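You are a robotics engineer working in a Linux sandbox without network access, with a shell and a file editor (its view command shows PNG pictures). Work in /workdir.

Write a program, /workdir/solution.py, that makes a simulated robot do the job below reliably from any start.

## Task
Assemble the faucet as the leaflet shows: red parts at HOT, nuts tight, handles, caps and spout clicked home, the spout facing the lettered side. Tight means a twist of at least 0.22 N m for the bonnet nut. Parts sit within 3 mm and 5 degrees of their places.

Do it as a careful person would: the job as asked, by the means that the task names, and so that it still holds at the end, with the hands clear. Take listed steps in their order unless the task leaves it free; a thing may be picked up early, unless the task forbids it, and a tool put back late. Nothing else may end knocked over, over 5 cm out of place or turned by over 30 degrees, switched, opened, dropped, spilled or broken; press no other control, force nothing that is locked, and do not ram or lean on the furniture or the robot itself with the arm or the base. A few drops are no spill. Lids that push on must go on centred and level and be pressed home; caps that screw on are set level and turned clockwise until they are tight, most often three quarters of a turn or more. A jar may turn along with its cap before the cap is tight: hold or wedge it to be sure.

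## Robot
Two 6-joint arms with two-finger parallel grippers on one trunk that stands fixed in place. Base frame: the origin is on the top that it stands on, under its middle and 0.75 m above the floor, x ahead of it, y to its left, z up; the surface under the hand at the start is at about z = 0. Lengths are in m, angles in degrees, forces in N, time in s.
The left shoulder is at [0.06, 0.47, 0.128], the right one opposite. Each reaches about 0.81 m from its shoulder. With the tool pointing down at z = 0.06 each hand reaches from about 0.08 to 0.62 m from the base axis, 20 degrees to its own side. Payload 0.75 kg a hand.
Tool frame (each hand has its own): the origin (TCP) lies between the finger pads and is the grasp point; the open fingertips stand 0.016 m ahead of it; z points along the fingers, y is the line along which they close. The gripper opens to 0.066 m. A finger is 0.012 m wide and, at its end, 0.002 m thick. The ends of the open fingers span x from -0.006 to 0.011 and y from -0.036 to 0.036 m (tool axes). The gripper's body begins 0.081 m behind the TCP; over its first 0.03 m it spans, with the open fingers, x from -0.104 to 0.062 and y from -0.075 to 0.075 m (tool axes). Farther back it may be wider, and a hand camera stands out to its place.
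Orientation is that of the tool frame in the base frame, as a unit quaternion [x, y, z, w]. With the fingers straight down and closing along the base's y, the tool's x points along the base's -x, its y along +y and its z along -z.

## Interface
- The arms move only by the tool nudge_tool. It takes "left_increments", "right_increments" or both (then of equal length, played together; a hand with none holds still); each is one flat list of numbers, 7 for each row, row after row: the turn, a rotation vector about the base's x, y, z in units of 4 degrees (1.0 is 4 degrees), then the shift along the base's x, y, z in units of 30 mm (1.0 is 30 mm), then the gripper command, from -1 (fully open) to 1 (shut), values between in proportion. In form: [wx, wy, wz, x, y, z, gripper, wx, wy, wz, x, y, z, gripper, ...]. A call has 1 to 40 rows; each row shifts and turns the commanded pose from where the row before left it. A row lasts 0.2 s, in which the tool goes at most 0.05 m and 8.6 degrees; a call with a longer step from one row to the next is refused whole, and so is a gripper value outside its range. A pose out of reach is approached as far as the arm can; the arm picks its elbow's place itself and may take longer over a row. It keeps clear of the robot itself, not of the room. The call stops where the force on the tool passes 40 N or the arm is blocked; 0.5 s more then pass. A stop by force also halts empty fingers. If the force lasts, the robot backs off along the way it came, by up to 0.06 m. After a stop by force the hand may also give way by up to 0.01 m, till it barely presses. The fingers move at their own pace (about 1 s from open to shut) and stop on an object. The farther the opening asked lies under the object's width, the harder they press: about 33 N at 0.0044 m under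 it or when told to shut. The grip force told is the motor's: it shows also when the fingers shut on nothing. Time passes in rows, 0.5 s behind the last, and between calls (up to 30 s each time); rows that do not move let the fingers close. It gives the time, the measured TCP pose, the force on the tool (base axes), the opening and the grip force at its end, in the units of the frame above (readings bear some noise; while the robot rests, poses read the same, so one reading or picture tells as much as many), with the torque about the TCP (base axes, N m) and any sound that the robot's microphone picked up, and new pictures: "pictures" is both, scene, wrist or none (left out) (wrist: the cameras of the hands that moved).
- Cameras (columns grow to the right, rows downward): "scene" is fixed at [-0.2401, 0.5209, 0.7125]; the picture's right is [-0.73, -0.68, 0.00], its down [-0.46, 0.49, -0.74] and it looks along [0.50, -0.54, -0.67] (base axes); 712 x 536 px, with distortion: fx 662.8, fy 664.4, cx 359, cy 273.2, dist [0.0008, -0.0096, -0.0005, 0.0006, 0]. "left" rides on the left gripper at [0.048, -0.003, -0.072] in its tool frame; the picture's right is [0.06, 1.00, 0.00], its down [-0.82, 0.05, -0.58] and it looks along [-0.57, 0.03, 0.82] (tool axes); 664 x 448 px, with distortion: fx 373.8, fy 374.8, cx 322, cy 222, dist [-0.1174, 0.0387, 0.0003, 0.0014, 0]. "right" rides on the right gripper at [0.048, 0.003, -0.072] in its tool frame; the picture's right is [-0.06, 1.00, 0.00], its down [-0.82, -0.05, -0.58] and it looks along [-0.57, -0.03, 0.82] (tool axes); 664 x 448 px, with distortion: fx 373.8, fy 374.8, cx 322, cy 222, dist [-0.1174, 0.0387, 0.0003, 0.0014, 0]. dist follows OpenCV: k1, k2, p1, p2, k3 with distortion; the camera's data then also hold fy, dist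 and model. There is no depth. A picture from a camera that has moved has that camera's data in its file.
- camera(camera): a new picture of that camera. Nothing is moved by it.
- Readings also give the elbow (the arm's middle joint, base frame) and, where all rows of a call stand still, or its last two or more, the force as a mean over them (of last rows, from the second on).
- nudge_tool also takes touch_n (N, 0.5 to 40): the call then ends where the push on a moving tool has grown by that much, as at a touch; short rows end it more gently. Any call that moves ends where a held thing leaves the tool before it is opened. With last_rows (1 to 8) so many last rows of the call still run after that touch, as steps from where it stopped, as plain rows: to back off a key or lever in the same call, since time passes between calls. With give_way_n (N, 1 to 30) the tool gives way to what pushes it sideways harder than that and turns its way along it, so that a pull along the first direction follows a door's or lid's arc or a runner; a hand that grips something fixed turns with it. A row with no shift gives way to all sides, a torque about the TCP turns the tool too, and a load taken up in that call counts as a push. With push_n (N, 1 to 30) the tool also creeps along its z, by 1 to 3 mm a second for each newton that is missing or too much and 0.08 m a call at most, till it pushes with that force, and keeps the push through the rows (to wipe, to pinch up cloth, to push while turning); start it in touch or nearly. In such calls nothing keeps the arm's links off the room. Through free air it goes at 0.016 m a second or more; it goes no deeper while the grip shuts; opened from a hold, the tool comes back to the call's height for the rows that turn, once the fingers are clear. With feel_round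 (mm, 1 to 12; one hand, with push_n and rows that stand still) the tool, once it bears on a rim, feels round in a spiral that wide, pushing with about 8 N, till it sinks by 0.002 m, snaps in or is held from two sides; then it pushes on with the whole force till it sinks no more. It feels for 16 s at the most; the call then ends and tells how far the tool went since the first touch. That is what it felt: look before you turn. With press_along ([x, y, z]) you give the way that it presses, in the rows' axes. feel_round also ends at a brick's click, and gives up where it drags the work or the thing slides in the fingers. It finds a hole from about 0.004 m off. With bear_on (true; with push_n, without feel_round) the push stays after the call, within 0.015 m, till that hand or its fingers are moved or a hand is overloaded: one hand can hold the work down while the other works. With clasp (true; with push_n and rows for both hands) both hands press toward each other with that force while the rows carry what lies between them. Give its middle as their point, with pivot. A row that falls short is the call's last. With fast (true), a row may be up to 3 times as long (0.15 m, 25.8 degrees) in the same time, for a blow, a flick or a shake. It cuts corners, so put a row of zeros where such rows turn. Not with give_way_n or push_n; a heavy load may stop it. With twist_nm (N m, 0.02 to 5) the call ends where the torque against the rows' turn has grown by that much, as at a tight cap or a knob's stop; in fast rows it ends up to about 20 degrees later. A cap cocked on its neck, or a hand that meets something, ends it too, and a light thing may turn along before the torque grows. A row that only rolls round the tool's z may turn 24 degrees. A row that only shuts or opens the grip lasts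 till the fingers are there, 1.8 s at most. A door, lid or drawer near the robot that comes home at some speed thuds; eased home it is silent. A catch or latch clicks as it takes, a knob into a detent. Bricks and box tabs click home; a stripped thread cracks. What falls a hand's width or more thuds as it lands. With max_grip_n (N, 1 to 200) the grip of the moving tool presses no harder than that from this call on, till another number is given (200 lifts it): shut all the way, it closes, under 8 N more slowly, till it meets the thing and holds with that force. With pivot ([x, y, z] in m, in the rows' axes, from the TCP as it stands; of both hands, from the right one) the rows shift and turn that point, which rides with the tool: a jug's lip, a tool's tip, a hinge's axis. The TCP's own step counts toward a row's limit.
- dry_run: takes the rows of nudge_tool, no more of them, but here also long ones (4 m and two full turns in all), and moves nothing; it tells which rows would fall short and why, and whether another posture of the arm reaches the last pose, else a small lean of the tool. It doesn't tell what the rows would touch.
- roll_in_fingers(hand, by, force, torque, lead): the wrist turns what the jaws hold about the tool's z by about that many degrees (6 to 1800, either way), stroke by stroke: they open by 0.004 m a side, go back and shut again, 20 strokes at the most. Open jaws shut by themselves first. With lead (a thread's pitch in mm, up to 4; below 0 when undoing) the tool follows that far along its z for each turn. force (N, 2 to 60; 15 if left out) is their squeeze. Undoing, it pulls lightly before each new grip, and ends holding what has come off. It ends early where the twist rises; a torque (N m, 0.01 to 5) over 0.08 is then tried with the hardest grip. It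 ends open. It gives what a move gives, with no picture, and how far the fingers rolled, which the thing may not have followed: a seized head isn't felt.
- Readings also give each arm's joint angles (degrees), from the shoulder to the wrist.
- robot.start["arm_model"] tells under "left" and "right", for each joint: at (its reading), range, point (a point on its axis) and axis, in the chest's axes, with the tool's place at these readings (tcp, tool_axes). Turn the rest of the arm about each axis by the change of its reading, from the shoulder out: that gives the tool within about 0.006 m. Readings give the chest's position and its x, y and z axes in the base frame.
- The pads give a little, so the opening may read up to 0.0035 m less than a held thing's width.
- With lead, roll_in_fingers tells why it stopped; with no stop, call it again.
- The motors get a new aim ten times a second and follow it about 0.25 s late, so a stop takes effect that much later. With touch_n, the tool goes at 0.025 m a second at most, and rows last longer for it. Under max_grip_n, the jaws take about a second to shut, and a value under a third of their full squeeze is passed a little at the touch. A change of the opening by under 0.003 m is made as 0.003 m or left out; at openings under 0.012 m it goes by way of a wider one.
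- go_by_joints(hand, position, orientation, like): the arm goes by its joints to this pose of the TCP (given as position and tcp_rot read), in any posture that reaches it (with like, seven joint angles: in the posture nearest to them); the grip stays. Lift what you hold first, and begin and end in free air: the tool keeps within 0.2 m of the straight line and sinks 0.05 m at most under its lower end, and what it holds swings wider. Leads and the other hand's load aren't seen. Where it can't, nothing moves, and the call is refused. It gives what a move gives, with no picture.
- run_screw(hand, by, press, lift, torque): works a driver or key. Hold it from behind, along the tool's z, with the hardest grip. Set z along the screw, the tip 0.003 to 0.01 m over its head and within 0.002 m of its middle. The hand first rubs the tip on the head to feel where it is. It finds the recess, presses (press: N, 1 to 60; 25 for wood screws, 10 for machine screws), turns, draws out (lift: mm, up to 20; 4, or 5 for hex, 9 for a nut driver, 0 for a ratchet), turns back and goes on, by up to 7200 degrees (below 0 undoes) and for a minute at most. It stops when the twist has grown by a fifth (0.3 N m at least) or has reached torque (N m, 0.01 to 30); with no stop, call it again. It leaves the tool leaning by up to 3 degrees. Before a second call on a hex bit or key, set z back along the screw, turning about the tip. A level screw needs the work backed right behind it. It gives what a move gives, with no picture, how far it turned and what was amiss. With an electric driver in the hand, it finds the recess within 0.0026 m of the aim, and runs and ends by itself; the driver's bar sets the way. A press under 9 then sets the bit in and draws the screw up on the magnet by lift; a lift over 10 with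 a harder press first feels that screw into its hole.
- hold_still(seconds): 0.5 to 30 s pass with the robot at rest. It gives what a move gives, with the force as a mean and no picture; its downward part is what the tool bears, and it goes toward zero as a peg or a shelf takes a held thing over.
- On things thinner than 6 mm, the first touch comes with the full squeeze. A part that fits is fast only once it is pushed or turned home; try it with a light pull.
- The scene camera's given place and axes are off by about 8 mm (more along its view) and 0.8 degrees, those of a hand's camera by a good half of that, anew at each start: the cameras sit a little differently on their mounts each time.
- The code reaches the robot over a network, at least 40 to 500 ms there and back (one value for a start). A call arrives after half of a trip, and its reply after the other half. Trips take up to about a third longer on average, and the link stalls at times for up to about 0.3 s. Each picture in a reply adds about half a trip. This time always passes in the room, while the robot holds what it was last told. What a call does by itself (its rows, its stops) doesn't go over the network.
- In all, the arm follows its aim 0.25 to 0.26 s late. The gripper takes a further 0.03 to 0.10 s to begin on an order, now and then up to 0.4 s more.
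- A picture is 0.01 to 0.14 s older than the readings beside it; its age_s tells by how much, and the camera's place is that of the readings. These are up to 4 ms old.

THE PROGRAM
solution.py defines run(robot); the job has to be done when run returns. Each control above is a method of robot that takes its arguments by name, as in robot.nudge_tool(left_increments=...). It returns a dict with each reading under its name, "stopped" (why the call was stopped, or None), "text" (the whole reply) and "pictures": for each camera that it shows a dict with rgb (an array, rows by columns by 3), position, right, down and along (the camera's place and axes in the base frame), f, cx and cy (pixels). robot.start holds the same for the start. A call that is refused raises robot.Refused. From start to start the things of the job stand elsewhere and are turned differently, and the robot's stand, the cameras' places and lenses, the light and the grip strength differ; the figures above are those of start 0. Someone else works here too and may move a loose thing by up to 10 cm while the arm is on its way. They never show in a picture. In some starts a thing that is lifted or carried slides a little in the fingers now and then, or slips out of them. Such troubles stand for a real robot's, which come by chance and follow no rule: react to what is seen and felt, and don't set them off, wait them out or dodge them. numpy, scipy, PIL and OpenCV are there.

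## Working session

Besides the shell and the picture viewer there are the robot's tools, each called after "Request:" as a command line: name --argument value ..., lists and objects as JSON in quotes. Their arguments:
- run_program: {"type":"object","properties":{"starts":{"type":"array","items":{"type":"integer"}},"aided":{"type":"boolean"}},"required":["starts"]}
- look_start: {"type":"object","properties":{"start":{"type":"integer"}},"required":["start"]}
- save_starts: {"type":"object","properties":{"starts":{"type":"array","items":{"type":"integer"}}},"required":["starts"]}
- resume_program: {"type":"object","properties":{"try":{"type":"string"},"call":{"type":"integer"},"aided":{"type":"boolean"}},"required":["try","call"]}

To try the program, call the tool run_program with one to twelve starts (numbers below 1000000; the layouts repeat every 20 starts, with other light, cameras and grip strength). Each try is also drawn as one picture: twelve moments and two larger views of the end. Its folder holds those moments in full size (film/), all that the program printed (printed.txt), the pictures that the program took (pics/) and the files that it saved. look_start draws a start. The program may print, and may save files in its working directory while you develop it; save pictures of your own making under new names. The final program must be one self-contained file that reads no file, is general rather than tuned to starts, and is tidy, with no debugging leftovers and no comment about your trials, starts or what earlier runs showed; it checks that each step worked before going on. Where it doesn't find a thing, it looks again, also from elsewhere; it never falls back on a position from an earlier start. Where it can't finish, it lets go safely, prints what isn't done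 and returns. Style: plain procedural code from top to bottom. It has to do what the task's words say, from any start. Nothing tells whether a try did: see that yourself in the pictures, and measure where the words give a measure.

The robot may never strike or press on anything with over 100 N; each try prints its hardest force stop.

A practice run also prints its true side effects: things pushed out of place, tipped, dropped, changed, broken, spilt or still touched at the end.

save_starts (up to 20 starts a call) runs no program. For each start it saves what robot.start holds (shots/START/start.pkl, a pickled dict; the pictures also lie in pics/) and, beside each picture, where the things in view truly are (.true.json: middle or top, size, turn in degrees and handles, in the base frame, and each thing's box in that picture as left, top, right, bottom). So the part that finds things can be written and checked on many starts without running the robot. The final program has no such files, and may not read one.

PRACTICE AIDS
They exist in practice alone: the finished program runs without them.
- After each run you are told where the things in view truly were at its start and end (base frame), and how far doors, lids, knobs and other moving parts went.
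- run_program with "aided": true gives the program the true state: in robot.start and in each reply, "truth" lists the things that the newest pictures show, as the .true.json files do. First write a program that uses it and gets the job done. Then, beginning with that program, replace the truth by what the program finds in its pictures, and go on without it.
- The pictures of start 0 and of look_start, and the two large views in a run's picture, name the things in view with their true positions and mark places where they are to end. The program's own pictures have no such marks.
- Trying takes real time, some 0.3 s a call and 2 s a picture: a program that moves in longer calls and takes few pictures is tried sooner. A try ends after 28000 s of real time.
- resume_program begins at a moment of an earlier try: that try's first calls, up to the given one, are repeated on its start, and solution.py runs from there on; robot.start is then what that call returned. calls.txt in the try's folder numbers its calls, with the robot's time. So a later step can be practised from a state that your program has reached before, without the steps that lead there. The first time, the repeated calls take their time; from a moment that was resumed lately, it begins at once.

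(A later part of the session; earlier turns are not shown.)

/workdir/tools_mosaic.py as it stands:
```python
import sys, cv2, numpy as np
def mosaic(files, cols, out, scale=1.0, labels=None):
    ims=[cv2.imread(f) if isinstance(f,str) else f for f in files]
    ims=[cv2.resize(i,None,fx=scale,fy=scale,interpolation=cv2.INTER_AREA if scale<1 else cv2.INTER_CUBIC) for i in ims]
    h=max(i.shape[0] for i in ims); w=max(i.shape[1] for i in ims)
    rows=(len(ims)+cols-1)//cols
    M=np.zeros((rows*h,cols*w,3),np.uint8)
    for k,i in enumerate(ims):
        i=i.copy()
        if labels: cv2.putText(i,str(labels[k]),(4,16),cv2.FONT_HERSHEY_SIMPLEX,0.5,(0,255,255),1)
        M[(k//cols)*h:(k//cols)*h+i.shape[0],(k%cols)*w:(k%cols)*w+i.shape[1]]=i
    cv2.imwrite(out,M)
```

```bash
cd /workdir && cat src/75_mount.py src/90_main.py
```

```text
# ---------------------------------------------------------------- mounting parts on the body

WAY_IN = {"valve": (20, 20, 13), "nut": (40, 6.6, 3), "bell": (53.5, 3.5, 2), "sleeve": (23.5, 23.5, 17), "handle": (14, 14, 8),
          "cap": (3.5, 3.5, 2.8), "spout": (20, 20, 12)}  # mm over its place: clear of all, at the narrow entry, surely inside
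PECKS = ([(0, 0), (1.5, 0), (-1.5, 0), (0, 1.5), (0, -1.5)], [(0, 0), (3, 0), (-3, 0), (0, 0), (1.5, 1.5), (-1.5, -1.5)],
         [(1.5, -1.5), (-1.5, 1.5), (0, 3), (0, -3), (0, 0)])  # mm ahead and aside at which the entry is felt for
CLICKS = {"handle": 27, "cap": 24, "spout": 30}  # the hardest push, in N, on the parts that click home
TIP = np.array([2.3, 0.0, 16.3]) * MM  # the end of the shut fingers


def hide_held(view):
    """A copy of the view in which what the hand holds counts as covered."""
    arm = S.arm[view.hand]
    view = SimpleNamespace(**vars(view))
    if arm.held is not None:
        eye = apply(inverse(view.tool @ arm.grip), view.camera[:3, 3])
        pixels = project(view, apply(view.tool @ arm.grip, part_edges(arm.held.kind, arm.held.colour, eye)[:, :3]))
        hull = [cv2.convexHull(np.clip(pixels, -2000, 2000).astype(np.int32))]
        view.covered = cv2.polylines(cv2.fillPoly(view.covered.copy(), hull, 255), hull, True, 255, 9)
    return view


def see_body(view):
    """Correct the body's place, which a push or a person may have changed; whether the view shows it."""
    view = hide_held(view)
    guesses = [S.body] + [guess for guess in [label_guess(view)] if guess is not None]
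    fits = [fit_body(view, guess, reaches, (0.01, 0.01, 1e-4, 1e-3, 1e-3, 0.05))
            for guess in guesses for reaches in ((4, 3, 3), (20, 14, 9, 5, 3, 3))]
    match, share, body = max(fits, key=lambda fit: fit[1] * fit[0].tried)
    marks = match_edges(view, carried(body, landmarks(apply(inverse(body), view.camera[:3, 3]))), 3)
    met = (np.abs(misfit(view, marks, marks.points, 1.0)[0]) < 1.5).sum()
    say("body", round(share, 2), match.tried, "marks", met, marks.tried, dpose(S.body, body))  #dev
    if share < 0.35 or met < max(15, 0.45 * marks.tried):
        shot("nobody", view, [body_outline(view)])  #dev
        return False
    for part in S.parts:
        if part.boss is not None:
            part.pose = body @ inverse(S.body) @ part.pose
    S.body = body
    return True


def find_body(hand):
    """Look for the body from higher up."""
    for x, y in ((0, 0.05), (0, -0.03), (0.07, 0.12), (-0.07, 0.12)):
        view = look_at(hand, apply(S.body, [x, y * SIDE[hand], 0.04]), 0, 0.3)
        if view is not None and see_body(view):
            return
    raise Trouble("the faucet body is not to be seen")


def peephole(hand, T, target):
    """T moved level, if there is room, so that the camera sees the target past the held part."""
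    ray, way = T[:3, :3] @ spin([0, -1, 0], 8.5)[:, 2], target - (T @ camera_mount(hand))[:3, 3]
    aside = shifted(T, way - ray * way[2] / ray[2])
    near = np.linalg.norm(aside[:3, 3] - T[:3, 3]) < 0.07
    return aside if near and free_posture(hand, aside, obstacles(hand), 0.003) is not None else T


def hover(hand, place):
    """Hold the part centred over a place, given in the body's frame; gives the tool pose that seats it there."""
    arm = S.arm[hand]
    clear = WAY_IN[arm.held.kind][0] * MM * UP
    for _ in range(4):
        aimed = best_turn(hand, [S.body @ place]) @ inverse(arm.grip)
        place = inverse(S.body) @ aimed @ arm.grip
        travel(hand, peephole(hand, shifted(aimed, clear + 0.018 * UP), (S.body @ place)[:3, 3] + clear))
        view = look(hand)
        see_held(hand, view)
        if not see_body(view):
            find_body(hand)
            travel(hand, shifted(S.body @ place @ inverse(arm.grip), clear + 0.018 * UP))
        shot("hover", view, [body_outline(view), held_outline(view, hand)])  #dev
        T = S.body @ place @ inverse(arm.grip)
        if np.linalg.norm(difference(aimed, T) / [0.008, 0.008, 0.008, 0.1, 0.1, 0.1]) < 1:
            glide(hand, shifted(T, clear + 0.018 * UP), 0.01)
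            settle(hand, shifted(T, clear + 0.008 * UP), 1 * MM, 3 * MM, arm.grip[:3, 3])
            return T
    raise Trouble("the %s cannot be brought over its place" % name_of(arm.held))


def run_up(hand, T, point, entry):
    """The pose from which the shoulder alone swings this point of the tool through its entry, and the tool square at T."""
    arm = S.arm[hand]
    _, joints, axes = forward(hand, arm.q + arm.error[:6])
    lever = np.cross(axes[1], apply(T, point) - joints[1])[2]
    at, over = (pose(joints[1], spin(axes[1], np.degrees(rise / lever))) @ pose(-joints[1]) @ T for rise in (entry, entry + 0.005))
    return shifted(over, (apply(T, point) - apply(at, point)) * [1, 1, 0])


def sink(hand, T, point, inside, hardest):
    """Lower this point of the tool to where T puts it by strides of the shoulder, pressing only below the height `inside`.

    Gives the height left, infinite if the point slid off sideways, and whether it clicked."""
    arm, lead = S.arm[hand], press_lead(hand)
    sag, drag = leads(hand, arm.q)
    rest, push, touched = arm.q + sag, 0.0, None
    miss = apply(tool_pose(hand), point) - apply(T, point)
    for stride in range(1, 40):
        command = rest + push * lead
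        command[1] = rest[1] + drag[1] + 3 * stride * lead[1]
        reply = send(hand, [command])
        before, miss = miss, apply(tool_pose(hand), point) - apply(T, point)
        held_up = felt(hand) > 4 and before[2] - miss[2] < 0.0012
        say("   sink", round(push), (miss * 1e3).round(1), err(hand, T)[3:], ft(hand))  #dev
        if reply.get("heard") == "snap":
            return miss[2], True
        if miss[2] < inside and felt(hand) > 4:
            push, touched = felt(hand) + 3 * held_up, miss if touched is None else touched
        if touched is not None and np.hypot(*(miss - touched)[:2]) > 0.0035:
            return np.inf, False
        if reply["stopped"] or miss[2] < -0.004 or (held_up and felt(hand) > (hardest if miss[2] < inside else 4.5)):
            break
    return miss[2], False


def seat(hand, place, hardest):
    """Feel the held part onto a place on the body, press it with up to this force and let go."""
    arm = S.arm[hand]
    part, place, highest = arm.held, inverse(S.body) @ place, 0.0
    clear, entry, inside = np.array(WAY_IN[part.kind]) * MM
    for pecks in PECKS:
        T, foot = hover(hand, place), arm.grip[:3, 3]
        if clear > entry and not creep(hand, run_up(hand, T, foot, entry), foot):
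            say("CREEP MET", err(hand, T), ft(hand))  #dev
            pecks = []
        for peck in pecks:
            aim = shifted(T, spin(UP, tool_yaw(T)) @ [*peck, 0] * MM)
            settle(hand, run_up(hand, aim, foot, entry), 0.5 * MM, 1.5 * MM, foot)
            low = np.clip(highest - entry + inside - 0.001, inside, inside + 0.002)
            height, part.clicked = sink(hand, aim, foot, low, hardest)
            if part.clicked or height < low:
                let_go(hand)
                return
            say("STUCK", peck, round(height * 1e3, 1))  #dev
            relax(hand)
            if height == np.inf:
                break
            highest = max(highest, height)
            glide(hand, shifted(tool_pose(hand), 0.004 * UP))
        glide(hand, shifted(T, (clear + 0.012) * UP), 0.008)
    raise Trouble("the %s does not go onto its place" % name_of(part))


def measure(part):
    """Look at a mounted part from two sides; gives its height over its seat, its lean and its turn."""
    home = seat_pose(part.kind, part.boss)
    target = apply(home, (STACKS[part.kind][-1][2] - 5 if part.kind != "spout" else 110) * MM * UP)
    hand = min(HANDS, key=lambda hand: np.linalg.norm(tool_pose(hand)[:3, 3] - target))
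    yaw, distance = tool_yaw(tool_pose(hand)), 0.25 if part.kind == "spout" else 0.17
    views = [look_at(hand, target, yaw + turn, distance, 10) for turn in (-35, 35)]
    views = [view for view in views if view is not None]
    if not views or not (see_body(views[-1]) or see_body(views[0])):
        raise Trouble("the %s cannot be checked" % name_of(part))
    home, fits = seat_pose(part.kind, part.boss), []
    for height in (0, 3, 6, 10, 15, 20):
        fits.append(new_part(part.kind, pose(home[:3, 3] + height * MM * UP, spin(UP, heading(part.pose[:3, 0]))), part.colour))
        fits[-1].share = fit_part(fits[-1], views, (8, 5, 3, 3), [1.5 * MM, 1.5 * MM, 4 * MM, 0.04, 0.04, 0.15])
    found = max(fits, key=lambda fit: fit.evidence)
    say("measure", name_of(part), round(found.share, 2), dpose(home, alike(part.kind, found.pose, home)), [round(f.evidence) for f in fits], seat_truth(part))  #dev
    for view in views: shot("measure", view, [outline(view, part.kind, part.colour, found.pose)])  #dev
    if found.share < 0.55 * SURE[part.kind] and not part.clicked:
        forget(part)
        raise Trouble("the %s is not on its place" % name_of(part))
    part.pose = alike(part.kind, found.pose, home)
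    return part.pose[2, 3] - home[2, 3], angle(part.pose[:3, 2], UP), wrapped(heading(part.pose[:3, 0]) - heading(home[:3, 0]))


def come_over(part, height, point, pitches, opening):
    """Bring a hand just over a mounted part; gives it and the pose that puts this point of the tool on the axis at this height."""
    for _ in range(3):
        home = seat_pose(part.kind, part.boss)
        tools = np.array([home @ pose(height * MM * UP, facing(yaw, pitch)) @ pose(-point)
                          for yaw in range(0, 360, 15) for pitch in pitches])
        costs = np.array([grasp_costs(hand, part, home, tools) + postures(hand, tools)[0][:, 5] ** 2 for hand in HANDS])
        if not np.isfinite(costs.min()):
            break
        k, turn = np.unravel_index(costs.argmin(), costs.shape)
        hand, grasp = HANDS[k], inverse(S.body) @ tools[turn]
        S.attempt = [(hand, tools[turn])]
        park(other_hand(hand))
        S.arm[hand].opening = opening
        travel(hand, shifted(tools[turn], 0.03 * UP))
        if see_body(look(hand)):
            return hand, S.body @ grasp
        find_body(hand)
    raise Trouble("no hand gets over the %s" % name_of(part))


def roll(part, height, sense):
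    """Roll the nut up to a turn and a half; gives how far, and whether it ended at the torque that counts as tight."""
    hand, T = come_over(part, height + 11, PINCH * [0, 0, 1], [0], 0.056)
    rolled = 0.0
    for _ in range(3):
        glide(hand, backed(T, 0.002), 0.008)
        settle(hand, T, 0.7 * MM, 1.5 * MM)
        reply = S.robot.roll_in_fingers(hand=hand, by=180 * sense, force=20, torque=0.3 if sense > 0 else 0.5, lead=1.5 * sense)
        take_readings(reply)
        S.arm[hand].lead = leads(hand, S.arm[hand].q)[0]
        say("rolled", reply["fingers rolled"], reply["strokes"], err(hand, T), ft(hand))  #dev
        rolled += abs(reply["fingers rolled"])
        set_fingers(hand, 0.056)
        if reply["stopped"]:
            break
    glide(hand, backed(T, 0.03))
    return rolled, "rose to the torque" in (reply["stopped"] or "")


def tighten(part):
    """Roll the nut down until the twist has twice in a row risen to the torque asked for."""
    rolled, stops = 0.0, 0
    for _ in range(9):
        turned_by, tight = roll(part, max(4.0 - rolled / 240, 0), 1)
        rolled, stops = rolled + turned_by, (stops + 1 if turned_by < 45 else 1) * tight
        if stops == 2:
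            return
    raise Trouble("the nut does not come tight")


def press(part):
    """Push a handle or a cap home with the shut fingertips."""
    hand, T = come_over(part, STACKS[part.kind][-1][2], TIP, range(-20, 21, 5), 0.0)
    glide(hand, shifted(T, 0.014 * UP))
    settle(hand, run_up(hand, T, TIP, 0.005), 0.7 * MM, 2 * MM, TIP)
    part.clicked = sink(hand, T, TIP, 0.008, 30)[1]
    relax(hand)
    glide(hand, shifted(T, 0.04 * UP))
    set_fingers(hand, OPEN)


# ---------------------------------------------------------------- the job

STEPS = [("valve", "red", "hot"), ("valve", "blue", "cold"), ("nut", None, "hot"), ("nut", None, "cold"),
         ("sleeve", None, "middle"), ("bell", None, "hot"), ("bell", None, "cold"), ("handle", None, "hot"),
         ("handle", None, "cold"), ("cap", "red", "hot"), ("cap", "blue", "cold"), ("spout", None, "middle")]
NEAR = ((-0.11, 0.28, 0), (0.03, 0.28, 0), (0.16, 0.26, 0), (0.03, 0.13, -90), (0.03, 0.27, -90), (0.02, 0.41, -90))
WIDE = ((-0.12, 0.05, 0), (0.1, 0.05, 0), (-0.12, 0.12, -90), (0.14, 0.12, -90), (0.17, 0.3, -60), (0.1, 0.46, 0), (0.1, 0.44, 60))


def survey(targets):
    """Pictures of the table from above; each target is x, y and yaw in the body's frame, mirrored for the right hand."""
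    views = []
    for hand in HANDS:
        park(other_hand(hand))
        S.arm[hand].opening = OPEN
        views += [look_at(hand, apply(S.body, [x, y * SIDE[hand], 0]), yaw * SIDE[hand], 0.36) for x, y, yaw in targets]
    return [view for view in views if view is not None]


def first_look():
    """Calibrate, and find the boards, the leaflet and the parts."""
    calibrate()
    S.scenery = [solid(S.body @ pose([0, 0, 0.11]), [0.5, 0.6, 0.11]), solid(S.body @ pose([0.4, 0, 0.14]), [0.18, 0.4, 0.14])]
    views = survey(NEAR)
    for view in views:
        calibrate_body(place_camera(view))
    refine_calibration()
    views = [place_camera(view) for view in views]
    find_scenery(views)
    find_parts(views)
    say(calib_str()); say("missing", missing())  #dev


def examine(point, near, radius):
    """Look at a place from three sides for missing parts that lie within this radius of any of the near points."""
    hand = "left" if point[1] > 0 else "right"
    park(other_hand(hand))
    S.arm[hand].opening = OPEN
    bearing = heading(point - S.arm[hand].points[1])
    views = [view for view in (look_at(hand, point, bearing + turn, 0.3) for turn in (-55, 0, 55)) if view is not None]
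    places = [place for place in odd_places(views) if np.linalg.norm(near - place[1], axis=1).min() < radius]
    fits = fits_at(places, (True, False)) + standing_spout(views)
    for part in fits:
        part.strayed = True
    say("examine", (point * 1e3).round(), [(name_of(f), round(f.score, 2), round(f.share, 2), (middle(f) * 1e3).round(), round(angle(f.pose[:3, 2], UP)), pose_truth(f)) for f in fits[:3]])  #dev
    for view in views: shot("examine", view, [outline(view, f.kind, f.colour, f.pose) for f in fits[:1]])  #dev
    adopt(fits, 0.5)


def search(kind, colour):
    """Look for a missing part where the table has changed, then where it was lost, then everywhere."""
    changes, done = changed_places(), []
    say("changes", (np.array(changes) * 1e3).round().tolist())  #dev
    for point in changes:
        if len(done) < 5 and not loose(kind, colour) and all(np.linalg.norm(point - other) > 0.07 for other in done):
            examine(point, np.array(changes), 0.045)
            done.append(point)
    if not loose(kind, colour) and S.last_seen is not None:
        examine(S.last_seen * [1, 1, 0], S.last_seen[None] * [1, 1, 0], 0.13)
    for targets in (NEAR, WIDE):
        if not loose(kind, colour):
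            views = survey(targets)
            for guess in (standing_spout(views) + fits_at(odd_places(views), (True, False)))[:5]:
                if guess.score > 0.35 and not loose(kind, colour):
                    examine(middle(guess), middle(guess)[None], 0.035)
    say("after search missing", missing())  #dev
    if not loose(kind, colour):
        S.phantoms = []
        raise Trouble("no %s is to be seen" % kind)


def loose(kind, colour):
    return [part for part in S.parts if (part.kind, part.colour, part.boss) == (kind, colour, None)]


def next_move(parts, boss):
    """The best move for one of these parts; if all are hemmed in, one that takes a neighbour out of the way."""
    neighbours = [other for other in S.parts if other.boss is None and other.kind != "spout"
                  and 0 < min(np.linalg.norm(middle(other) - middle(part)) for part in parts) < 0.085]
    neighbours.sort(key=lambda other: min(np.linalg.norm(middle(other) - middle(part)) for part in parts))
    for group, goal in [(parts, boss)] + [([other], None) for other in neighbours]:
        moves = [move for move in (plan(part, goal) for part in group) if move is not None]
        if moves:
            return min(moves, key=lambda move: move.cost)
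    for part in parts:
        forget(part, doubted=True)
    raise Trouble("no hand can take the %s as it lies" % name_of(parts[0]))


def fetch(kind, colour, boss):
    """Get a part into a hand that can mount it, putting it down and taking it anew as often as that needs."""
    leeway = 1.0
    for _ in range(12):
        if not loose(kind, colour):
            search(kind, colour)
        move = next_move(loose(kind, colour), boss)
        part = move.part
        say("PLAN", name_of(part), boss, move.hand, round(move.cost, 1), "tilt", round(angle((part.pose @ move.grasp)[:3, 2], -UP)), "at", (part.pose[:3, 3] * 1e3).round(), "to", None if move.stop is None else (move.stop[:3, 3] * 1e3).round())  #dev
        if not approach(part, move, leeway):
            leeway = min(leeway + 0.7, 3.0)
            continue
        leeway = 1.0
        take(part, move)
        if move.stop is None:
            return move.hand
        if kind == "spout" and move.stop[2, 2] > 0.9:
            seat(move.hand, move.stop, 6)
        else:
            put_down(move.hand, move.stop)
    raise Trouble("the %s cannot be brought to hand" % kind)


def note_table():
    """Keep a picture of the table, so that what moves later can be told."""
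    S.before = scene_view()


def mount(kind, colour, boss):
    """Do one step of the leaflet, or what is left of it, and check it."""
    part = next((part for part in S.parts if (part.kind, part.boss) == (kind, boss)), None)
    if part is None:
        hand = fetch(kind, colour, boss)
        part = S.arm[hand].held
        seat(hand, shifted(seat_pose(kind, boss), 0.005 * (kind == "nut") * UP), CLICKS.get(kind, 6))
        part.boss = boss
    if kind == "nut":
        tighten(part)
    height, lean, turn = measure(part)
    if kind in ("handle", "cap") and not part.clicked and height < 0.007 and abs(turn) < 4:
        press(part)
        height, lean, turn = measure(part)
    say("RESULT", name_of(part), boss, part.clicked, round(height * 1e3, 1), round(lean, 1), round(turn, 1))  #dev
    if not part.clicked and (height > 0.0025 or lean > 4.5 or kind in CLICKS):
        for _ in range(2 * (kind == "nut")):
            roll(part, max(height / MM, 3), -1)
        part.boss = None
        raise Trouble("the %s does not sit right" % name_of(part))
    part.done = True


def recover():
    """After trouble: bring the hands into free air, and set down what they still hold."""
    S.spoilt, S.attempt = S.spoilt + S.attempt, []
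    for hand, arm in S.arm.items():
        part = arm.held
        if clearance(hand, arm.q, obstacles(hand)) < 0.01:
            relax(hand)
            draw_back(hand)
        if part is None:
            arm.opening = OPEN
            continue
        part.pose = tool_pose(hand) @ arm.grip
        if part.kind == "spout":
            stands = (seat_pose("spout", "middle"), shifted(S.holder, 0.009 * UP))
            seat(hand, best_turn(hand, [T @ pose([0, 0, 0], spin(UP, yaw)) for T in stands for yaw in range(0, 360, 15)]), 6)
        else:
            places = [pose(point) for point in spots(part, 6) + roomy_spots(part, 6)]
            set_down(hand, best_turn(hand, places + lying(part), tippings(part.kind)), 0.03)
            forget(part)


def release():
    """Lower what a hand still holds until it touches, and let go."""
    for hand, arm in S.arm.items():
        while arm.held is not None:
            T = tool_pose(hand)
            if glide(hand, shifted(T, -0.03 * UP), 0.004, contact=True, touch_n=4)["stopped"] or T[2, 3] < 0.03:
                let_go(hand)


def attempt(action, *arguments):
    """Try an action; gives the trouble that it ran into, if any."""
    try:
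        action(*arguments)
    except (Trouble, S.robot.Refused) as trouble:
        say("TROUBLE", trouble, where())  #dev
        return trouble
    return None


def insist(action, *arguments):
    """Try an action until it works, recovering in between; gives the last trouble if it never does."""
    S.spoilt = []
    trouble = attempt(action, *arguments)
    for _ in range(10):
        if trouble is not None:
            trouble = attempt(recover) or attempt(action, *arguments)
    return trouble


def clear_away():
    """Leave both hands empty, open and well away from the work."""
    for hand in HANDS:
        S.arm[hand].opening = OPEN if S.arm[hand].held is None else 0.0
        park(hand)


def run(robot):
    begin(robot)
    trouble = insist(first_look)
    checkpoint("found")  #dev
    work(STEPS, trouble)


def work(left, trouble=None):
    while left and trouble is None:
        trouble = insist(note_table) or insist(mount, *left[0])
        if trouble is None:
            left = left[1:]
            checkpoint("step%d" % (len(STEPS) - len(left)))  #dev
    if left:
        if insist(recover) is not None:
            attempt(release)
        print("Stopped, because %s. Not done: %s." % (trouble, ", ".join("%s (%s)" % (kind, boss) for kind, _, boss in left)))
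    insist(clear_away)
    say("END", len(left))  #dev
```

```bash
cd /workdir && cat devrun.py; cat sum.sh seg.sh c.sh m.sh; ls; ls tries 2>/dev/null | tail -20
```

```text
"""dev harness: logging wrapper + checkpoints"""
import sys,os,pickle,time,copy,traceback
sys.path.insert(0,'/workdir')
import numpy as np
import prog as P
from prog import *
np.set_printoptions(precision=2,suppress=True,linewidth=170)
class Logged:
    def __init__(s,robot):
        s.robot=robot; s.start=robot.start; s.Refused=robot.Refused; s.n=0; s.truth=robot.start.get('truth'); s.tag=''
        os.makedirs('rec',exist_ok=True); s.f=open('log.pkl','wb'); s.txt=open('dev.txt','w'); s.last=robot.start; s.all={}
        s.rec('start',{},robot.start)
    def say(s,*a):
        print(f'[{s.n} t{s.last.get("t",0):.0f}]',*a,file=s.txt,flush=True)
    def rec(s,name,kw,r):
        d={k:v for k,v in r.items() if k!='pictures'}; d.update(call=name,kw=kw,n=s.n,tag=s.tag)
        if 't' in r: s.last=r
        if r.get('truth'): s.truth=r['truth']
        if r.get('pictures'):
            extra={}
            if hasattr(S,'arm'): extra=dict(errors={h:a.error.copy() for h,a in S.arm.items()},body=getattr(S,'body',None))
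            base=d if 't' in r else dict({k:v for k,v in s.last.items() if k!='pictures'},**d)
            pickle.dump(dict(base,pictures=r['pictures'],**extra),open(f'rec/{s.n:04d}.pkl','wb'))
        pickle.dump(d,s.f); s.f.flush()
        if name!='start' and (r.get('stopped') or r.get('heard')):
            s.say('   >>',name,str(r.get('stopped'))[:90],r.get('heard'))
    def __getattr__(s,name):
        f=getattr(s.robot,name)
        def call(**kw):
            r=f(**kw); s.n+=1; s.rec(name,kw,r); return r
        return call
def checkpoint(name):
    r=S.robot; d={k:v for k,v in vars(S).items() if k not in('robot','reply')}
    if 'calibration' in d: d['calibration']=[]
    pickle.dump(dict(state=d,n=r.n,t=r.last['t'],truth=r.truth),open(f'ck_{name}.pkl','wb')); r.say('CHECKPOINT',name,r.n)
def restore(robot,run,name):
    c=pickle.load(open(f'/workdir/runs/{run}/ck_{name}.pkl','rb')); vars(S).update(c['state']); S.robot=Logged(robot); S.robot.n=c['n']
    S.robot.truth=S.robot.truth or c['truth']
    S.robot.say('restored',run,name,c['t'],robot.start.get('t'))
    take_readings(robot.start)
    return S.robot
def things(name,r=None):
    return [t for t in (r or S.robot.truth) if t['name']==name]
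def calib_str():
    return ' | '.join(f"{h[0]} {np.degrees(a.error[:6]).round(1)} {(a.error[6:9]*1e3).round(1)} {np.degrees(a.error[9:]).round(1)}" for h,a in S.arm.items())+f" body {(S.body[:2,3]*1e3).round(1)} {heading(S.body[:3,0]):.2f}"
def err(hand,T):
    d=difference(T,tool_pose(hand)); return np.r_[d[:3]*1e3,np.degrees(d[3:])].round(2)
def readlog(run):
    out=[]
    with open(f'/workdir/runs/{run}/log.pkl','rb') as f:
        while True:
            try: out.append(pickle.load(f))
            except EOFError: return out
KIND={'hot valve':('valve','red'),'cold valve':('valve','blue'),'bonnet nut':('nut',None),'bell cover':('bell',None),'spout sleeve':('sleeve',None),'cross handle':('handle',None),'hot index cap':('cap','red'),'cold index cap':('cap','blue'),'gooseneck spout':('spout',None)}
def gauge(truth):
    """transform taking true base coords to calibrated coords, from the body"""
    b=things('faucet body',truth)[0]; return S.body@inverse(pose([*b['centre'][:2],0],spin(UP,b['yaw']+90)))
def truth_parts(truth,G=np.eye(4)):
    out=[]
    for t in truth:
        if t['name'] in KIND and 'size' in t:
            k,c=KIND[t['name']]; c0=np.array(t['centre'])
            if k=='spout':
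                R=spin(UP,t['yaw']-90); T=pose(c0-R@[0.0465,0,0.095],R)
            else:
                R=spin(UP,t['yaw'])@spin([0,1,0],t['tilt']); T=pose(c0-R[:,2]*t['size'][2]/2,R)
            p=new_part(k,G@T,c); p.truth=t; p.centre=apply(G,c0); out.append(p)
    return out
def truth_leaflet(truth):
    L=things('faucet leaflet',truth)
    if not L: return [solid(S.body@pose([0.38,0,0.1]),[0.2,0.33,0.17])]
    L=L[0]; F=pose([*L['centre'][:2],0],spin(UP,L['yaw']+90))@pose([-0.0965,0,0],spin([0,1,0],17))
    return [solid(F@pose([0.05,0,0.14]),[0.05,0.21,0.14])]
def ft(hand):
    r=S.reply; return f"F{np.round(r[hand+'_contact_force'],1)} M{np.round(r[hand+'_ft_torque'],2)} w{r[hand+'_grip_width']*1e3:.1f} g{r[hand+'_grip_force']}"
def dpose(A,B):
    d=difference(A,B); return np.r_[d[:3]*1e3,np.degrees(d[3:])].round(2)
def find(kind,colour=None,k=0): return [p for p in S.parts if p.kind==kind and p.colour==colour][k]
def snap(name,v,pts=(),gamma=.8): cv2.imwrite(name+'.png',show(v,pts,gamma=gamma))
def show(v,pts=(),gamma=1):
    im=(255*cv2.cvtColor(v.lab,cv2.COLOR_Lab2BGR).clip(0,1)**gamma).astype(np.uint8)
    for k,Q in enumerate(pts):
        for u,w in Q:
            if abs(u)<3000 and abs(w)<3000: cv2.circle(im,(int(round(u)),int(round(w))),1,((0,255,0),(255,0,255),(255,255,0))[k%3],-1)
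    return im[::-1,::-1].copy()
def outline(v,kind,colour,T): return project(v,apply(T,part_edges(kind,colour,apply(inverse(T),v.camera[:3,3]))[:,:3]))
def held_outline(v,hand):
    a=S.arm[hand]; return outline(v,a.held.kind,a.held.colour,v.tool@a.grip)
def body_outline(v): return project(v,apply(S.body,body_edges(apply(inverse(S.body),v.camera[:3,3]))[:,:3]))
def say(*a): S.robot.say(*a)
def shot(name,v,pts=()):
    os.makedirs('shots',exist_ok=True); cv2.imwrite(f'shots/{S.robot.n:04d}_{len(os.listdir("shots")):03d}_{name}.jpg',show(v,pts,gamma=.8))
def true_of(part,near):
    T=S.robot.truth
    if not T or not things('faucet body',T): return None
    c=[q for q in truth_parts(T,gauge(T)) if (q.kind,q.colour)==(part.kind,part.colour)]
    return min(c,key=lambda q:np.linalg.norm(q.centre-near)) if c else None
def centre_of(kind,T): return apply(T,[0.0465,0,0.095]) if kind=='spout' else apply(T,STACKS[kind][-1][2]/2*MM*UP)
def held_truth(hand,G):
    p=S.arm[hand].held; T=tool_pose(hand)@G; c=centre_of(p.kind,T); q=true_of(p,c)
    return '' if q is None else f"TRUTH d{((q.centre-c)*1e3).round(1)} tilt {q.truth['tilt']} vs {angle(T[:3,2],UP):.0f}"
def seat_truth(p):
    c=centre_of(p.kind,seat_pose(p.kind,p.boss)); q=true_of(p,c)
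    return '' if q is None else f"TRUTH d{((q.centre-c)*1e3).round(1)} tilt {q.truth['tilt']} yaw {q.truth['yaw']-things('faucet body')[0]['yaw']}"
def pose_truth(p):
    c=centre_of(p.kind,p.pose); q=true_of(p,c)
    return '' if q is None else f"TRUTH d{((q.centre-c)*1e3).round(1)} tilt {q.truth['tilt']}"
def where():
    tb=sys.exc_info()[2]; loc=[]
    for fr,_ in traceback.walk_tb(tb): loc.append((fr.f_code.co_name,{k:v for k,v in fr.f_locals.items() if isinstance(v,(str,float,int,np.ndarray)) or k in('part','move')}))
    d={k:v for k,v in vars(S).items() if k not in('robot','reply')}; d['calibration']=[]
    pickle.dump(dict(state=d,n=S.robot.n,t=S.robot.last['t'],truth=S.robot.truth,frames=loc),open(f'ck_tr{S.robot.n}.pkl','wb'))
    return ' < '.join(f.name for f in traceback.extract_tb(sys.exc_info()[2])[::-1][:6])
for _n in 'where pose_truth say shot err ft dpose outline held_outline body_outline checkpoint calib_str held_truth seat_truth'.split(): setattr(P,_n,globals()[_n])
def guarded(f,*a):
    try: f(*a)
    except Exception: say(traceback.format_exc())
#!/bin/bash
# summary of a batch: ./sum.sh 025 [pattern]
for d in runs/$1_*; do echo "== $d"; grep -E "${2:-TROUBLE|RESULT|STUCK|LOOSE|END|Traceback|Error|missing|>>}" $d/dev.txt | grep -v "changed by as much\|rose to the torque\|None snap" | sed 's/  */ /g; s/\[ /[/g' | cut -c1-${3:-170}; done
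#!/bin/bash
# ./seg.sh run from to
awk -v a=$2 -v b=$3 '{n=substr($1,2)+0; if(n>=a && n<=b) print}' runs/$1/dev.txt | sed 's/  */ /g; s/\[ /[/g; s/ t[0-9]*\]//' | cut -c1-${4:-175}
#!/bin/bash
A="$*" python3 - < /workdir/tmp/calls.py | sed 's/  */ /g; s/\[ /[/g; s/ nudge//'
#!/bin/bash
# ./m.sh cols scale run:file ...
python3 - "$@" <<'PY'
import sys,glob
sys.path.insert(0,'/workdir')
from tools_mosaic import mosaic
fs=[];lb=[]
for a in sys.argv[3:]:
    r,p=a.split(':'); g=sorted(glob.glob(f'/workdir/runs/{r}/{p}' if '/' in p or p.endswith('png') else f'/workdir/runs/{r}/shots/{p}*')); fs+=g; lb+=[r[4:]+' '+x.split('/')[-1][:16] for x in g]
mosaic(fs,int(sys.argv[1]),'/workdir/tmp/a.png',float(sys.argv[2]),lb)
PY
__pycache__
bak
bodyfit.py
build.sh
bundle.py
c.sh
dev.py
devrun.py
ev.py
fit1.py
fit2.py
fit3.py
fit4.py
fitshape.py
kin.py
last.sh
leadlib.py
m.sh
offline.py
pics
plot.py
prog.py
replay
runs
seg.sh
shots
solution.py
solution_dev.py
solution_drop.py
src
start0
stiff.py
sum.sh
tmp
tools_mosaic.py
vis.py
```

```bash
cd /workdir && grep -n -E "TEST|OUTCOME|DROPPED|TROUBLE|examine|changes" runs/028_start2/dev.txt | sed 's/  */ /g; s/\[ /[/g' | cut -c1-230 | head -40; cat ev.py; cat offline.py | head -60; ls runs/028_start2/*.pkl
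```

```text
4:[55 t117] === TEST sleeve None
12:[73 t190] DROPPED at [312. -68. 122.]
13:[74 t192] TROUBLE the sleeve slipped out of the fingers check_grip < check_grip < send < stay < check_grip < send
14:[76 t196] changes [[200.0, -296.0, 18.0], [208.0, -324.0, 18.0], [244.0, -260.0, 18.0], [248.0, -288.0, 18.0], [540.0, -396.0, 18.0]]
15:[82 t206] examine [200. -296. 18.] [('sleeve', np.float64(1.17), np.float64(0.81), array([252., -286., 20.]), 0, 'TRUTH d[0.9 -0.4 -0.4] tilt 0')]
25:[100 t235] === OUTCOME sleeve None
27:[100 t235] === TEST bell None
32:[111 t255] DROPPED at [219. 192. 83.]
33:[112 t257] TROUBLE the bell slipped out of the fingers check_grip < check_grip < send < stay < check_grip < send
42:[128 t284] === OUTCOME bell None
44:[128 t284] === TEST nut None
50:[142 t309] DROPPED at [309. 29. 141.]
51:[143 t311] TROUBLE the nut slipped out of the fingers check_grip < check_grip < send < stay < check_grip < send
60:[158 t336] === OUTCOME nut None
62:[158 t336] === TEST handle None
67:[170 t359] DROPPED at [350. -301. 88.]
68:[171 t361] TROUBLE the handle slipped out of the fingers check_grip < check_grip < send < stay < check_grip < send
77:[187 t386] === OUTCOME handle None
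79:[187 t386] === TEST cap red
86:[205 t426] DROPPED at [278. -335. 76.]
87:[206 t428] TROUBLE the red cap slipped out of the fingers check_grip < check_grip < send < stay < check_grip < send
88:[208 t432] changes [[264.0, -320.0, 18.0]]
89:[214 t443] examine [264. -320. 18.] [('red cap', np.float64(1.04), np.float64(0.88), array([279., -331., 14.]), 13, 'TRUTH d[0.4 -0.4 -0.3] tilt 0'), ('handle', np.float64(0.42), np.float64(0.3), array([279., -331., 12.]), 10, 
101:[236 t503] === OUTCOME cap None
103:[236 t503] === TEST valve red
108:[252 t527] DROPPED at [421. 245. 103.]
109:[253 t529] TROUBLE the red valve slipped out of the fingers check_grip < check_grip < send < stay < check_grip < send
110:[255 t532] changes []
111:[261 t544] examine [423. 244. 0.] [('red valve', np.float64(0.96), np.float64(0.74), array([420., 246., 28.]), 0, 'TRUTH d[2.3 -1.5 -1.9] tilt 0'), ('handle', np.float64(0.4), np.float64(0.26), array([421., 246., 20.]), 180, '
121:[280 t585] === OUTCOME valve None
123:[280 t585] === TEST bell None
124:[283 t588] changes []
125:[289 t601] examine [423. 244. 0.] [('bell', np.float64(0.36), np.float64(0.38), array([457., 177., 31.]), 82, 'TRUTH d[-187.8 -33.7 -5.3] tilt 0'), ('handle', np.float64(0.34), np.float64(0.23), array([449., 163., 32.]), 86, '
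126:[320 t692] examine [351. -301. 20.] [('handle', np.float64(0.95), np.float64(0.54), array([352., -301., 21.]), 0, 'TRUTH d[0.1 -0.5 -0. ] tilt 0'), ('bell', np.float64(0.37), np.float64(0.24), array([348., -304., 25.]), 88, 'T
127:[327 t713] examine [217. 195. 25.] [('bell', np.float64(1.15), np.float64(0.76), array([217., 195., 27.]), 0, 'TRUTH d[1.7 0.1 -1.2] tilt 0'), ('nut', np.float64(0.23), np.float64(0.29), array([219., 190., 25.]), 0, 'TRUTH d[8
134:[339 t735] DROPPED at [190. 0. 75.]
135:[340 t736] TROUBLE the bell slipped out of the fingers check_grip < check_grip < send < stay < check_grip < send
136:[342 t743] changes [[216.0, 80.0, 18.0], [220.0, 228.0, 18.0], [228.0, 200.0, 18.0]]
137:[348 t757] examine [216. 80. 18.] [('bell', np.float64(1.2), np.float64(0.79), array([215., 68., 18.]), 0, 'TRUTH d[0.3 0.4 -0.7] tilt 0'), ('bell', np.float64(0.22), np.float64(0.33), array([219., 263., 27.]), 95, 'TRUTH d[51
147:[370 t796] === OUTCOME bell None
from offline import *
import copy,devrun
from devrun import gauge,centre_of,true_of,dpose
for _n in 'say shot'.split(): setattr(P,_n,lambda *a:None)
for _n in 'where pose_truth err ft dpose outline held_outline body_outline checkpoint calib_str held_truth seat_truth'.split(): setattr(P,_n,lambda *a:'')
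SH=build_shapes()
def events(run,name): return [dict(e,run=run) for e in pickle.load(open(f'/workdir/replay/{run}/events.pkl','rb')) if e['name']==name]
def enter(e):
    st=copy.deepcopy(e['state']); args=st.pop('args'); vars(S).update(st); S.shapes=SH; S.robot=SimpleNamespace(truth=e['truth'],n=e['n'])
    V=[]
    for n,h,q,w in e['views']:
        pic=pickle.load(open(f"/workdir/runs/{e['run']}/rec/{n:04d}.pkl",'rb'))['pictures'][h]
        a=S.arm[h]; keep=a.q,a.width; a.q,a.width=q,w; v=make_view(h,pic); a.q,a.width=keep; v.rgb=pic['rgb']; v.n=n; V.append(v)
    return args,V
import pickle,glob,numpy as np,cv2,time
import prog as P
from prog import *
from tools_mosaic import mosaic
np.set_printoptions(precision=2,suppress=True,linewidth=170)
def recs(run): return [dict(pickle.load(open(f,'rb')),file=f) for f in sorted(glob.glob(f'/workdir/runs/{run}/rec/*.pkl'))]
def init(start):
    S.arm={h:load_arm(start,h) for h in HANDS}; take_readings(start); S.calibration=[]; S.body=np.eye(4); S.body_seen=False; S.parts=[]
def viewof(d,h=None):
    h=h or [k for k in d['pictures'] if k!='scene'][0]
    take_readings(d); v=make_view(h,d['pictures'][h]); v.rgb=d['pictures'][h]['rgb']; return v
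def show(v,pts=(),scale=1,box=None,cols=((0,255,0),(0,0,255),(255,0,255),(255,255,0)),gamma=1):
    rgb=v.rgb if hasattr(v,'rgb') else (cv2.cvtColor(v.lab,cv2.COLOR_Lab2RGB)*255).astype(np.uint8)
    im=(255*(rgb[...,::-1]/255.)**gamma).astype(np.uint8); x0=y0=0
    if box is not None:
        x0,y0=int(box[0]-box[2]),int(box[1]-box[2]); im=cv2.warpAffine(im,np.float32([[1,0,-x0],[0,1,-y0]]),(2*int(box[2]),2*int(box[2])))
    im=cv2.resize(im,None,fx=scale,fy=scale,interpolation=cv2.INTER_CUBIC)
    for k,Q in enumerate(pts):
        for u,w in Q:
            if abs(u)<3000 and abs(w)<3000: cv2.circle(im,(int(round((u-x0+.5)*scale-.5)),int(round((w-y0+.5)*scale-.5))),1,cols[k%len(cols)],-1)
    return im[::-1,::-1].copy()
def calib_str():
    return ' | '.join(f"{h[0]} {np.degrees(a.error[:6]).round(1)} {(a.error[6:9]*1e3).round(1)} {np.degrees(a.error[9:]).round(1)}" for h,a in S.arm.items())+f" body {(S.body[:2,3]*1e3).round(1)} {heading(S.body[:3,0]):.2f}"
from devrun import truth_parts, things, readlog, KIND
def loadrun(run):
    R=recs(run); init(R[0]); S.parts=[]; S.scenery=[]; S.shapes=build_shapes()
    return R
def view(d,h=None):
    for k in HANDS: S.arm[k].error=d['errors'][k].copy()
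    S.body=d['body']
    v=viewof(d,h); v.n=d['n']; v.tag=d['tag']; return v
def crop(v,c,size,out=260,pts=(),gamma=.8):
    px=project(v,c); dist=np.linalg.norm(c-v.camera[:3,3]); r=max(8,int(size/dist*374/2))
    return cv2.resize(show(v,pts,out/(2*r),(px[0],px[1],r),gamma=gamma),(out,out))
def outline_px(v,p):
    e=part_edges(p.kind,p.colour,apply(inverse(p.pose),v.camera[:3,3])); return project(v,apply(p.pose,e[:,:3]))
def side(v,p,x=(-32,32),z=(-6,60),k=7,gamma=.8):
    """rectified side view on the plane through the axis, mm grid"""
    ax=p.pose[:3,2]; u=unit(np.cross(ax,v.camera[:3,3]-p.pose[:3,3]))
    X,Z=np.meshgrid(np.arange(x[0],x[1],1/k),np.arange(z[1],z[0],-1/k))
    px=project(v,p.pose[:3,3]+(X[...,None]*u+Z[...,None]*ax)*MM); g=px.astype(np.float32)
    im=cv2.remap(v.rgb[...,::-1].copy(),g[...,0],g[...,1],cv2.INTER_CUBIC); im=(255*(im/255.)**gamma).astype(np.uint8)
    for a in range(-200,201,5):
        for b in range(-200,301,5): cv2.circle(im,(int((a-x[0])*k),int((z[1]-b)*k)),2 if a%10==0 and b%10==0 else 1,(0,255,0) if a and b else (0,0,255),-1)
    return im
from devrun import gauge
def load(run):
    R=loadrun(run); D=[d for d in R if d['tag']=='survey']; V=[view(d) for d in D]
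    T={}
    for d in R:
        for t in d.get('truth') or []:
            if 'centre' in t: T[(t['name'],tuple(np.round(t['centre'],2)))]=t
    return V,list(T.values())
def recal(run,extra=True):
    R=loadrun(run); seen=set(); V=[]
    for d in R[1:]:
        h=[k for k in d['pictures'] if k!='scene'][0]; v=viewof(d,h); v.n=d['n']
        if d['tag']=='survey': V.append(v); continue
        if h not in seen: calibrate_fingers(v); seen.add(h)
        else: calibrate_body(v)
runs/028_start2/ck_found.pkl
runs/028_start2/ck_test0.pkl
runs/028_start2/ck_test2.pkl
runs/028_start2/ck_test3.pkl
runs/028_start2/ck_test4.pkl
runs/028_start2/ck_test5.pkl
runs/028_start2/ck_test6.pkl
runs/028_start2/ck_test7.pkl
runs/028_start2/ck_test8.pkl
runs/028_start2/ck_test9.pkl
runs/028_start2/ck_tr112.pkl
runs/028_start2/ck_tr143.pkl
runs/028_start2/ck_tr171.pkl
runs/028_start2/ck_tr206.pkl
runs/028_start2/ck_tr253.pkl
runs/028_start2/ck_tr340.pkl
runs/028_start2/ck_tr434.pkl
runs/028_start2/ck_tr497.pkl
runs/028_start2/ck_tr566.pkl
runs/028_start2/ck_tr629.pkl
runs/028_start2/ck_tr692.pkl
runs/028_start2/ck_tr704.pkl
runs/028_start2/ck_tr74.pkl
runs/028_start2/ck_tr744.pkl
runs/028_start2/ck_tr762.pkl
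runs/028_start2/ck_tr770.pkl
runs/028_start2/ck_tr800.pkl
runs/028_start2/log.pkl
```

```bash
cd /workdir && grep -n -E "TEST|OUTCOME|DROPPED|TROUBLE|examine|changes" runs/028_start2/dev.txt | sed 's/  */ /g; s/\[ /[/g; s/np.float64//g' | cut -c1-200 | tail -n +41 | head -24; ls runs/028_start2/rec | tr '\n' ' ' | tail -c 1500
```

```text
149:[370 t796] === TEST nut None
150:[373 t800] changes []
151:[379 t815] examine [191. 1. 0.] [('nut', (0.16), (0.33), array([267., 34., 63.]), 90, 'TRUTH d[40.3 0.9 15.7] tilt 24'), ('nut', (0.11), (0.19), array([198., -85., 21.]), 154, 'TRUTH d[108.6 119.9
153:[434 t932] TROUBLE no nut is to be seen search < fetch < one < attempt
154:[436 t946] changes []
155:[442 t961] examine [191. 1. 0.] [('nut', (0.17), (0.24), array([191., -92., 16.]), 28, 'TRUTH d[116.4 127.1 62.7] tilt 24'), ('nut', (0.15), (0.32), array([267., 34., 62.]), 90, 'TRUTH d[40.2 1. 1
157:[497 t1077] TROUBLE no nut is to be seen search < fetch < one < attempt
158:[499 t1091] changes []
159:[505 t1106] examine [191. 1. 0.] [('nut', (0.11), (0.19), array([199., -86., 20.]), 156, 'TRUTH d[107.9 120.7 59. ] tilt 24'), ('nut', (0.1), (0.31), array([265., 34., 65.]), 88, 'TRUTH d[41.7 0.7
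160:[566 t1245] examine [344. -13. 67.] [('nut', (0.11), (0.19), array([343., -3., 83.]), 99, 'TRUTH d[-36.2 37.8 -3.7] tilt 24')]
162:[566 t1245] TROUBLE no nut is to be seen search < fetch < one < attempt
163:[568 t1251] changes []
164:[574 t1266] examine [191. 1. 0.] [('nut', (0.17), (0.24), array([193., -100., 16.]), 20, 'TRUTH d[114.1 135.2 62.9] tilt 24'), ('nut', (0.17), (0.34), array([267., 34., 63.]), 90, 'TRUTH d[40. 0.8
166:[629 t1380] TROUBLE no nut is to be seen search < fetch < one < attempt
167:[631 t1393] changes []
168:[637 t1408] examine [191. 1. 0.] [('nut', (0.17), (0.23), array([192., -100., 17.]), 19, 'TRUTH d[114.7 135. 62.3] tilt 24'), ('nut', (0.16), (0.35), array([267., 34., 63.]), 90, 'TRUTH d[40.3 1.1
170:[692 t1524] TROUBLE no nut is to be seen search < fetch < one < attempt
171:[692 t1524] === OUTCOME nut no nut is to be seen
173:[692 t1524] === TEST handle None
178:[703 t1563] DROPPED at [350. -297. 88.]
179:[704 t1565] TROUBLE the handle slipped out of the fingers check_grip < check_grip < send < stay < check_grip < send
180:[706 t1571] changes [[348.0, -288.0, 18.0]]
181:[712 t1581] examine [348. -288. 18.] [('handle', (0.93), (0.52), array([349., -302., 22.]), 0, 'TRUTH d[0.1 -0.4 -1. ] tilt 0')]
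191:[728 t1615] === OUTCOME handle None
7.pkl 0499.pkl 0501.pkl 0503.pkl 0505.pkl 0507.pkl 0509.pkl 0511.pkl 0513.pkl 0515.pkl 0517.pkl 0520.pkl 0522.pkl 0524.pkl 0526.pkl 0528.pkl 0530.pkl 0533.pkl 0535.pkl 0537.pkl 0539.pkl 0541.pkl 0543.pkl 0545.pkl 0548.pkl 0550.pkl 0552.pkl 0554.pkl 0556.pkl 0558.pkl 0560.pkl 0562.pkl 0564.pkl 0566.pkl 0568.pkl 0570.pkl 0572.pkl 0574.pkl 0576.pkl 0578.pkl 0580.pkl 0582.pkl 0584.pkl 0586.pkl 0589.pkl 0591.pkl 0593.pkl 0595.pkl 0597.pkl 0599.pkl 0602.pkl 0604.pkl 0606.pkl 0608.pkl 0610.pkl 0612.pkl 0614.pkl 0617.pkl 0619.pkl 0621.pkl 0623.pkl 0625.pkl 0627.pkl 0629.pkl 0631.pkl 0633.pkl 0635.pkl 0637.pkl 0639.pkl 0641.pkl 0643.pkl 0645.pkl 0647.pkl 0649.pkl 0652.pkl 0654.pkl 0656.pkl 0658.pkl 0660.pkl 0662.pkl 0665.pkl 0667.pkl 0669.pkl 0671.pkl 0673.pkl 0675.pkl 0677.pkl 0680.pkl 0682.pkl 0684.pkl 0686.pkl 0688.pkl 0690.pkl 0692.pkl 0694.pkl 0696.pkl 0698.pkl 0706.pkl 0708.pkl 0710.pkl 0712.pkl 0714.pkl 0716.pkl 0722.pkl 0730.pkl 0732.pkl 0734.pkl 0741.pkl 0746.pkl 0748.pkl 0750.pkl 0752.pkl 0754.pkl 0756.pkl 0758.pkl 0760.pkl 0762.pkl 0764.pkl 0766.pkl 0768.pkl 0770.pkl 0772.pkl 0774.pkl 0776.pkl 0778.pkl 0780.pkl 0782.pkl 0784.pkl 0786.pkl 0788.pkl 0790.pkl 0792.pkl 0794.pkl 0796.pkl 0798.pkl 0800.pkl 0802.pkl 0804.pkl 0806.pkl 0808.pkl 0810.pkl 0812.pkl 0814.pkl 0816.pkl 0818.pkl 0820.pkl 0822.pkl 0824.pkl 0826.pkl 0828.pkl 0830.pkl 0832.pkl 0834.pkl 0836.pkl 0838.pkl 0841.pkl 0843.pkl 0845.pkl 0847.pkl 0849.pkl 0851.pkl 0854.pkl 0856.pkl 0858.pkl 0860.pkl 0862.pkl 0864.pkl 
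```

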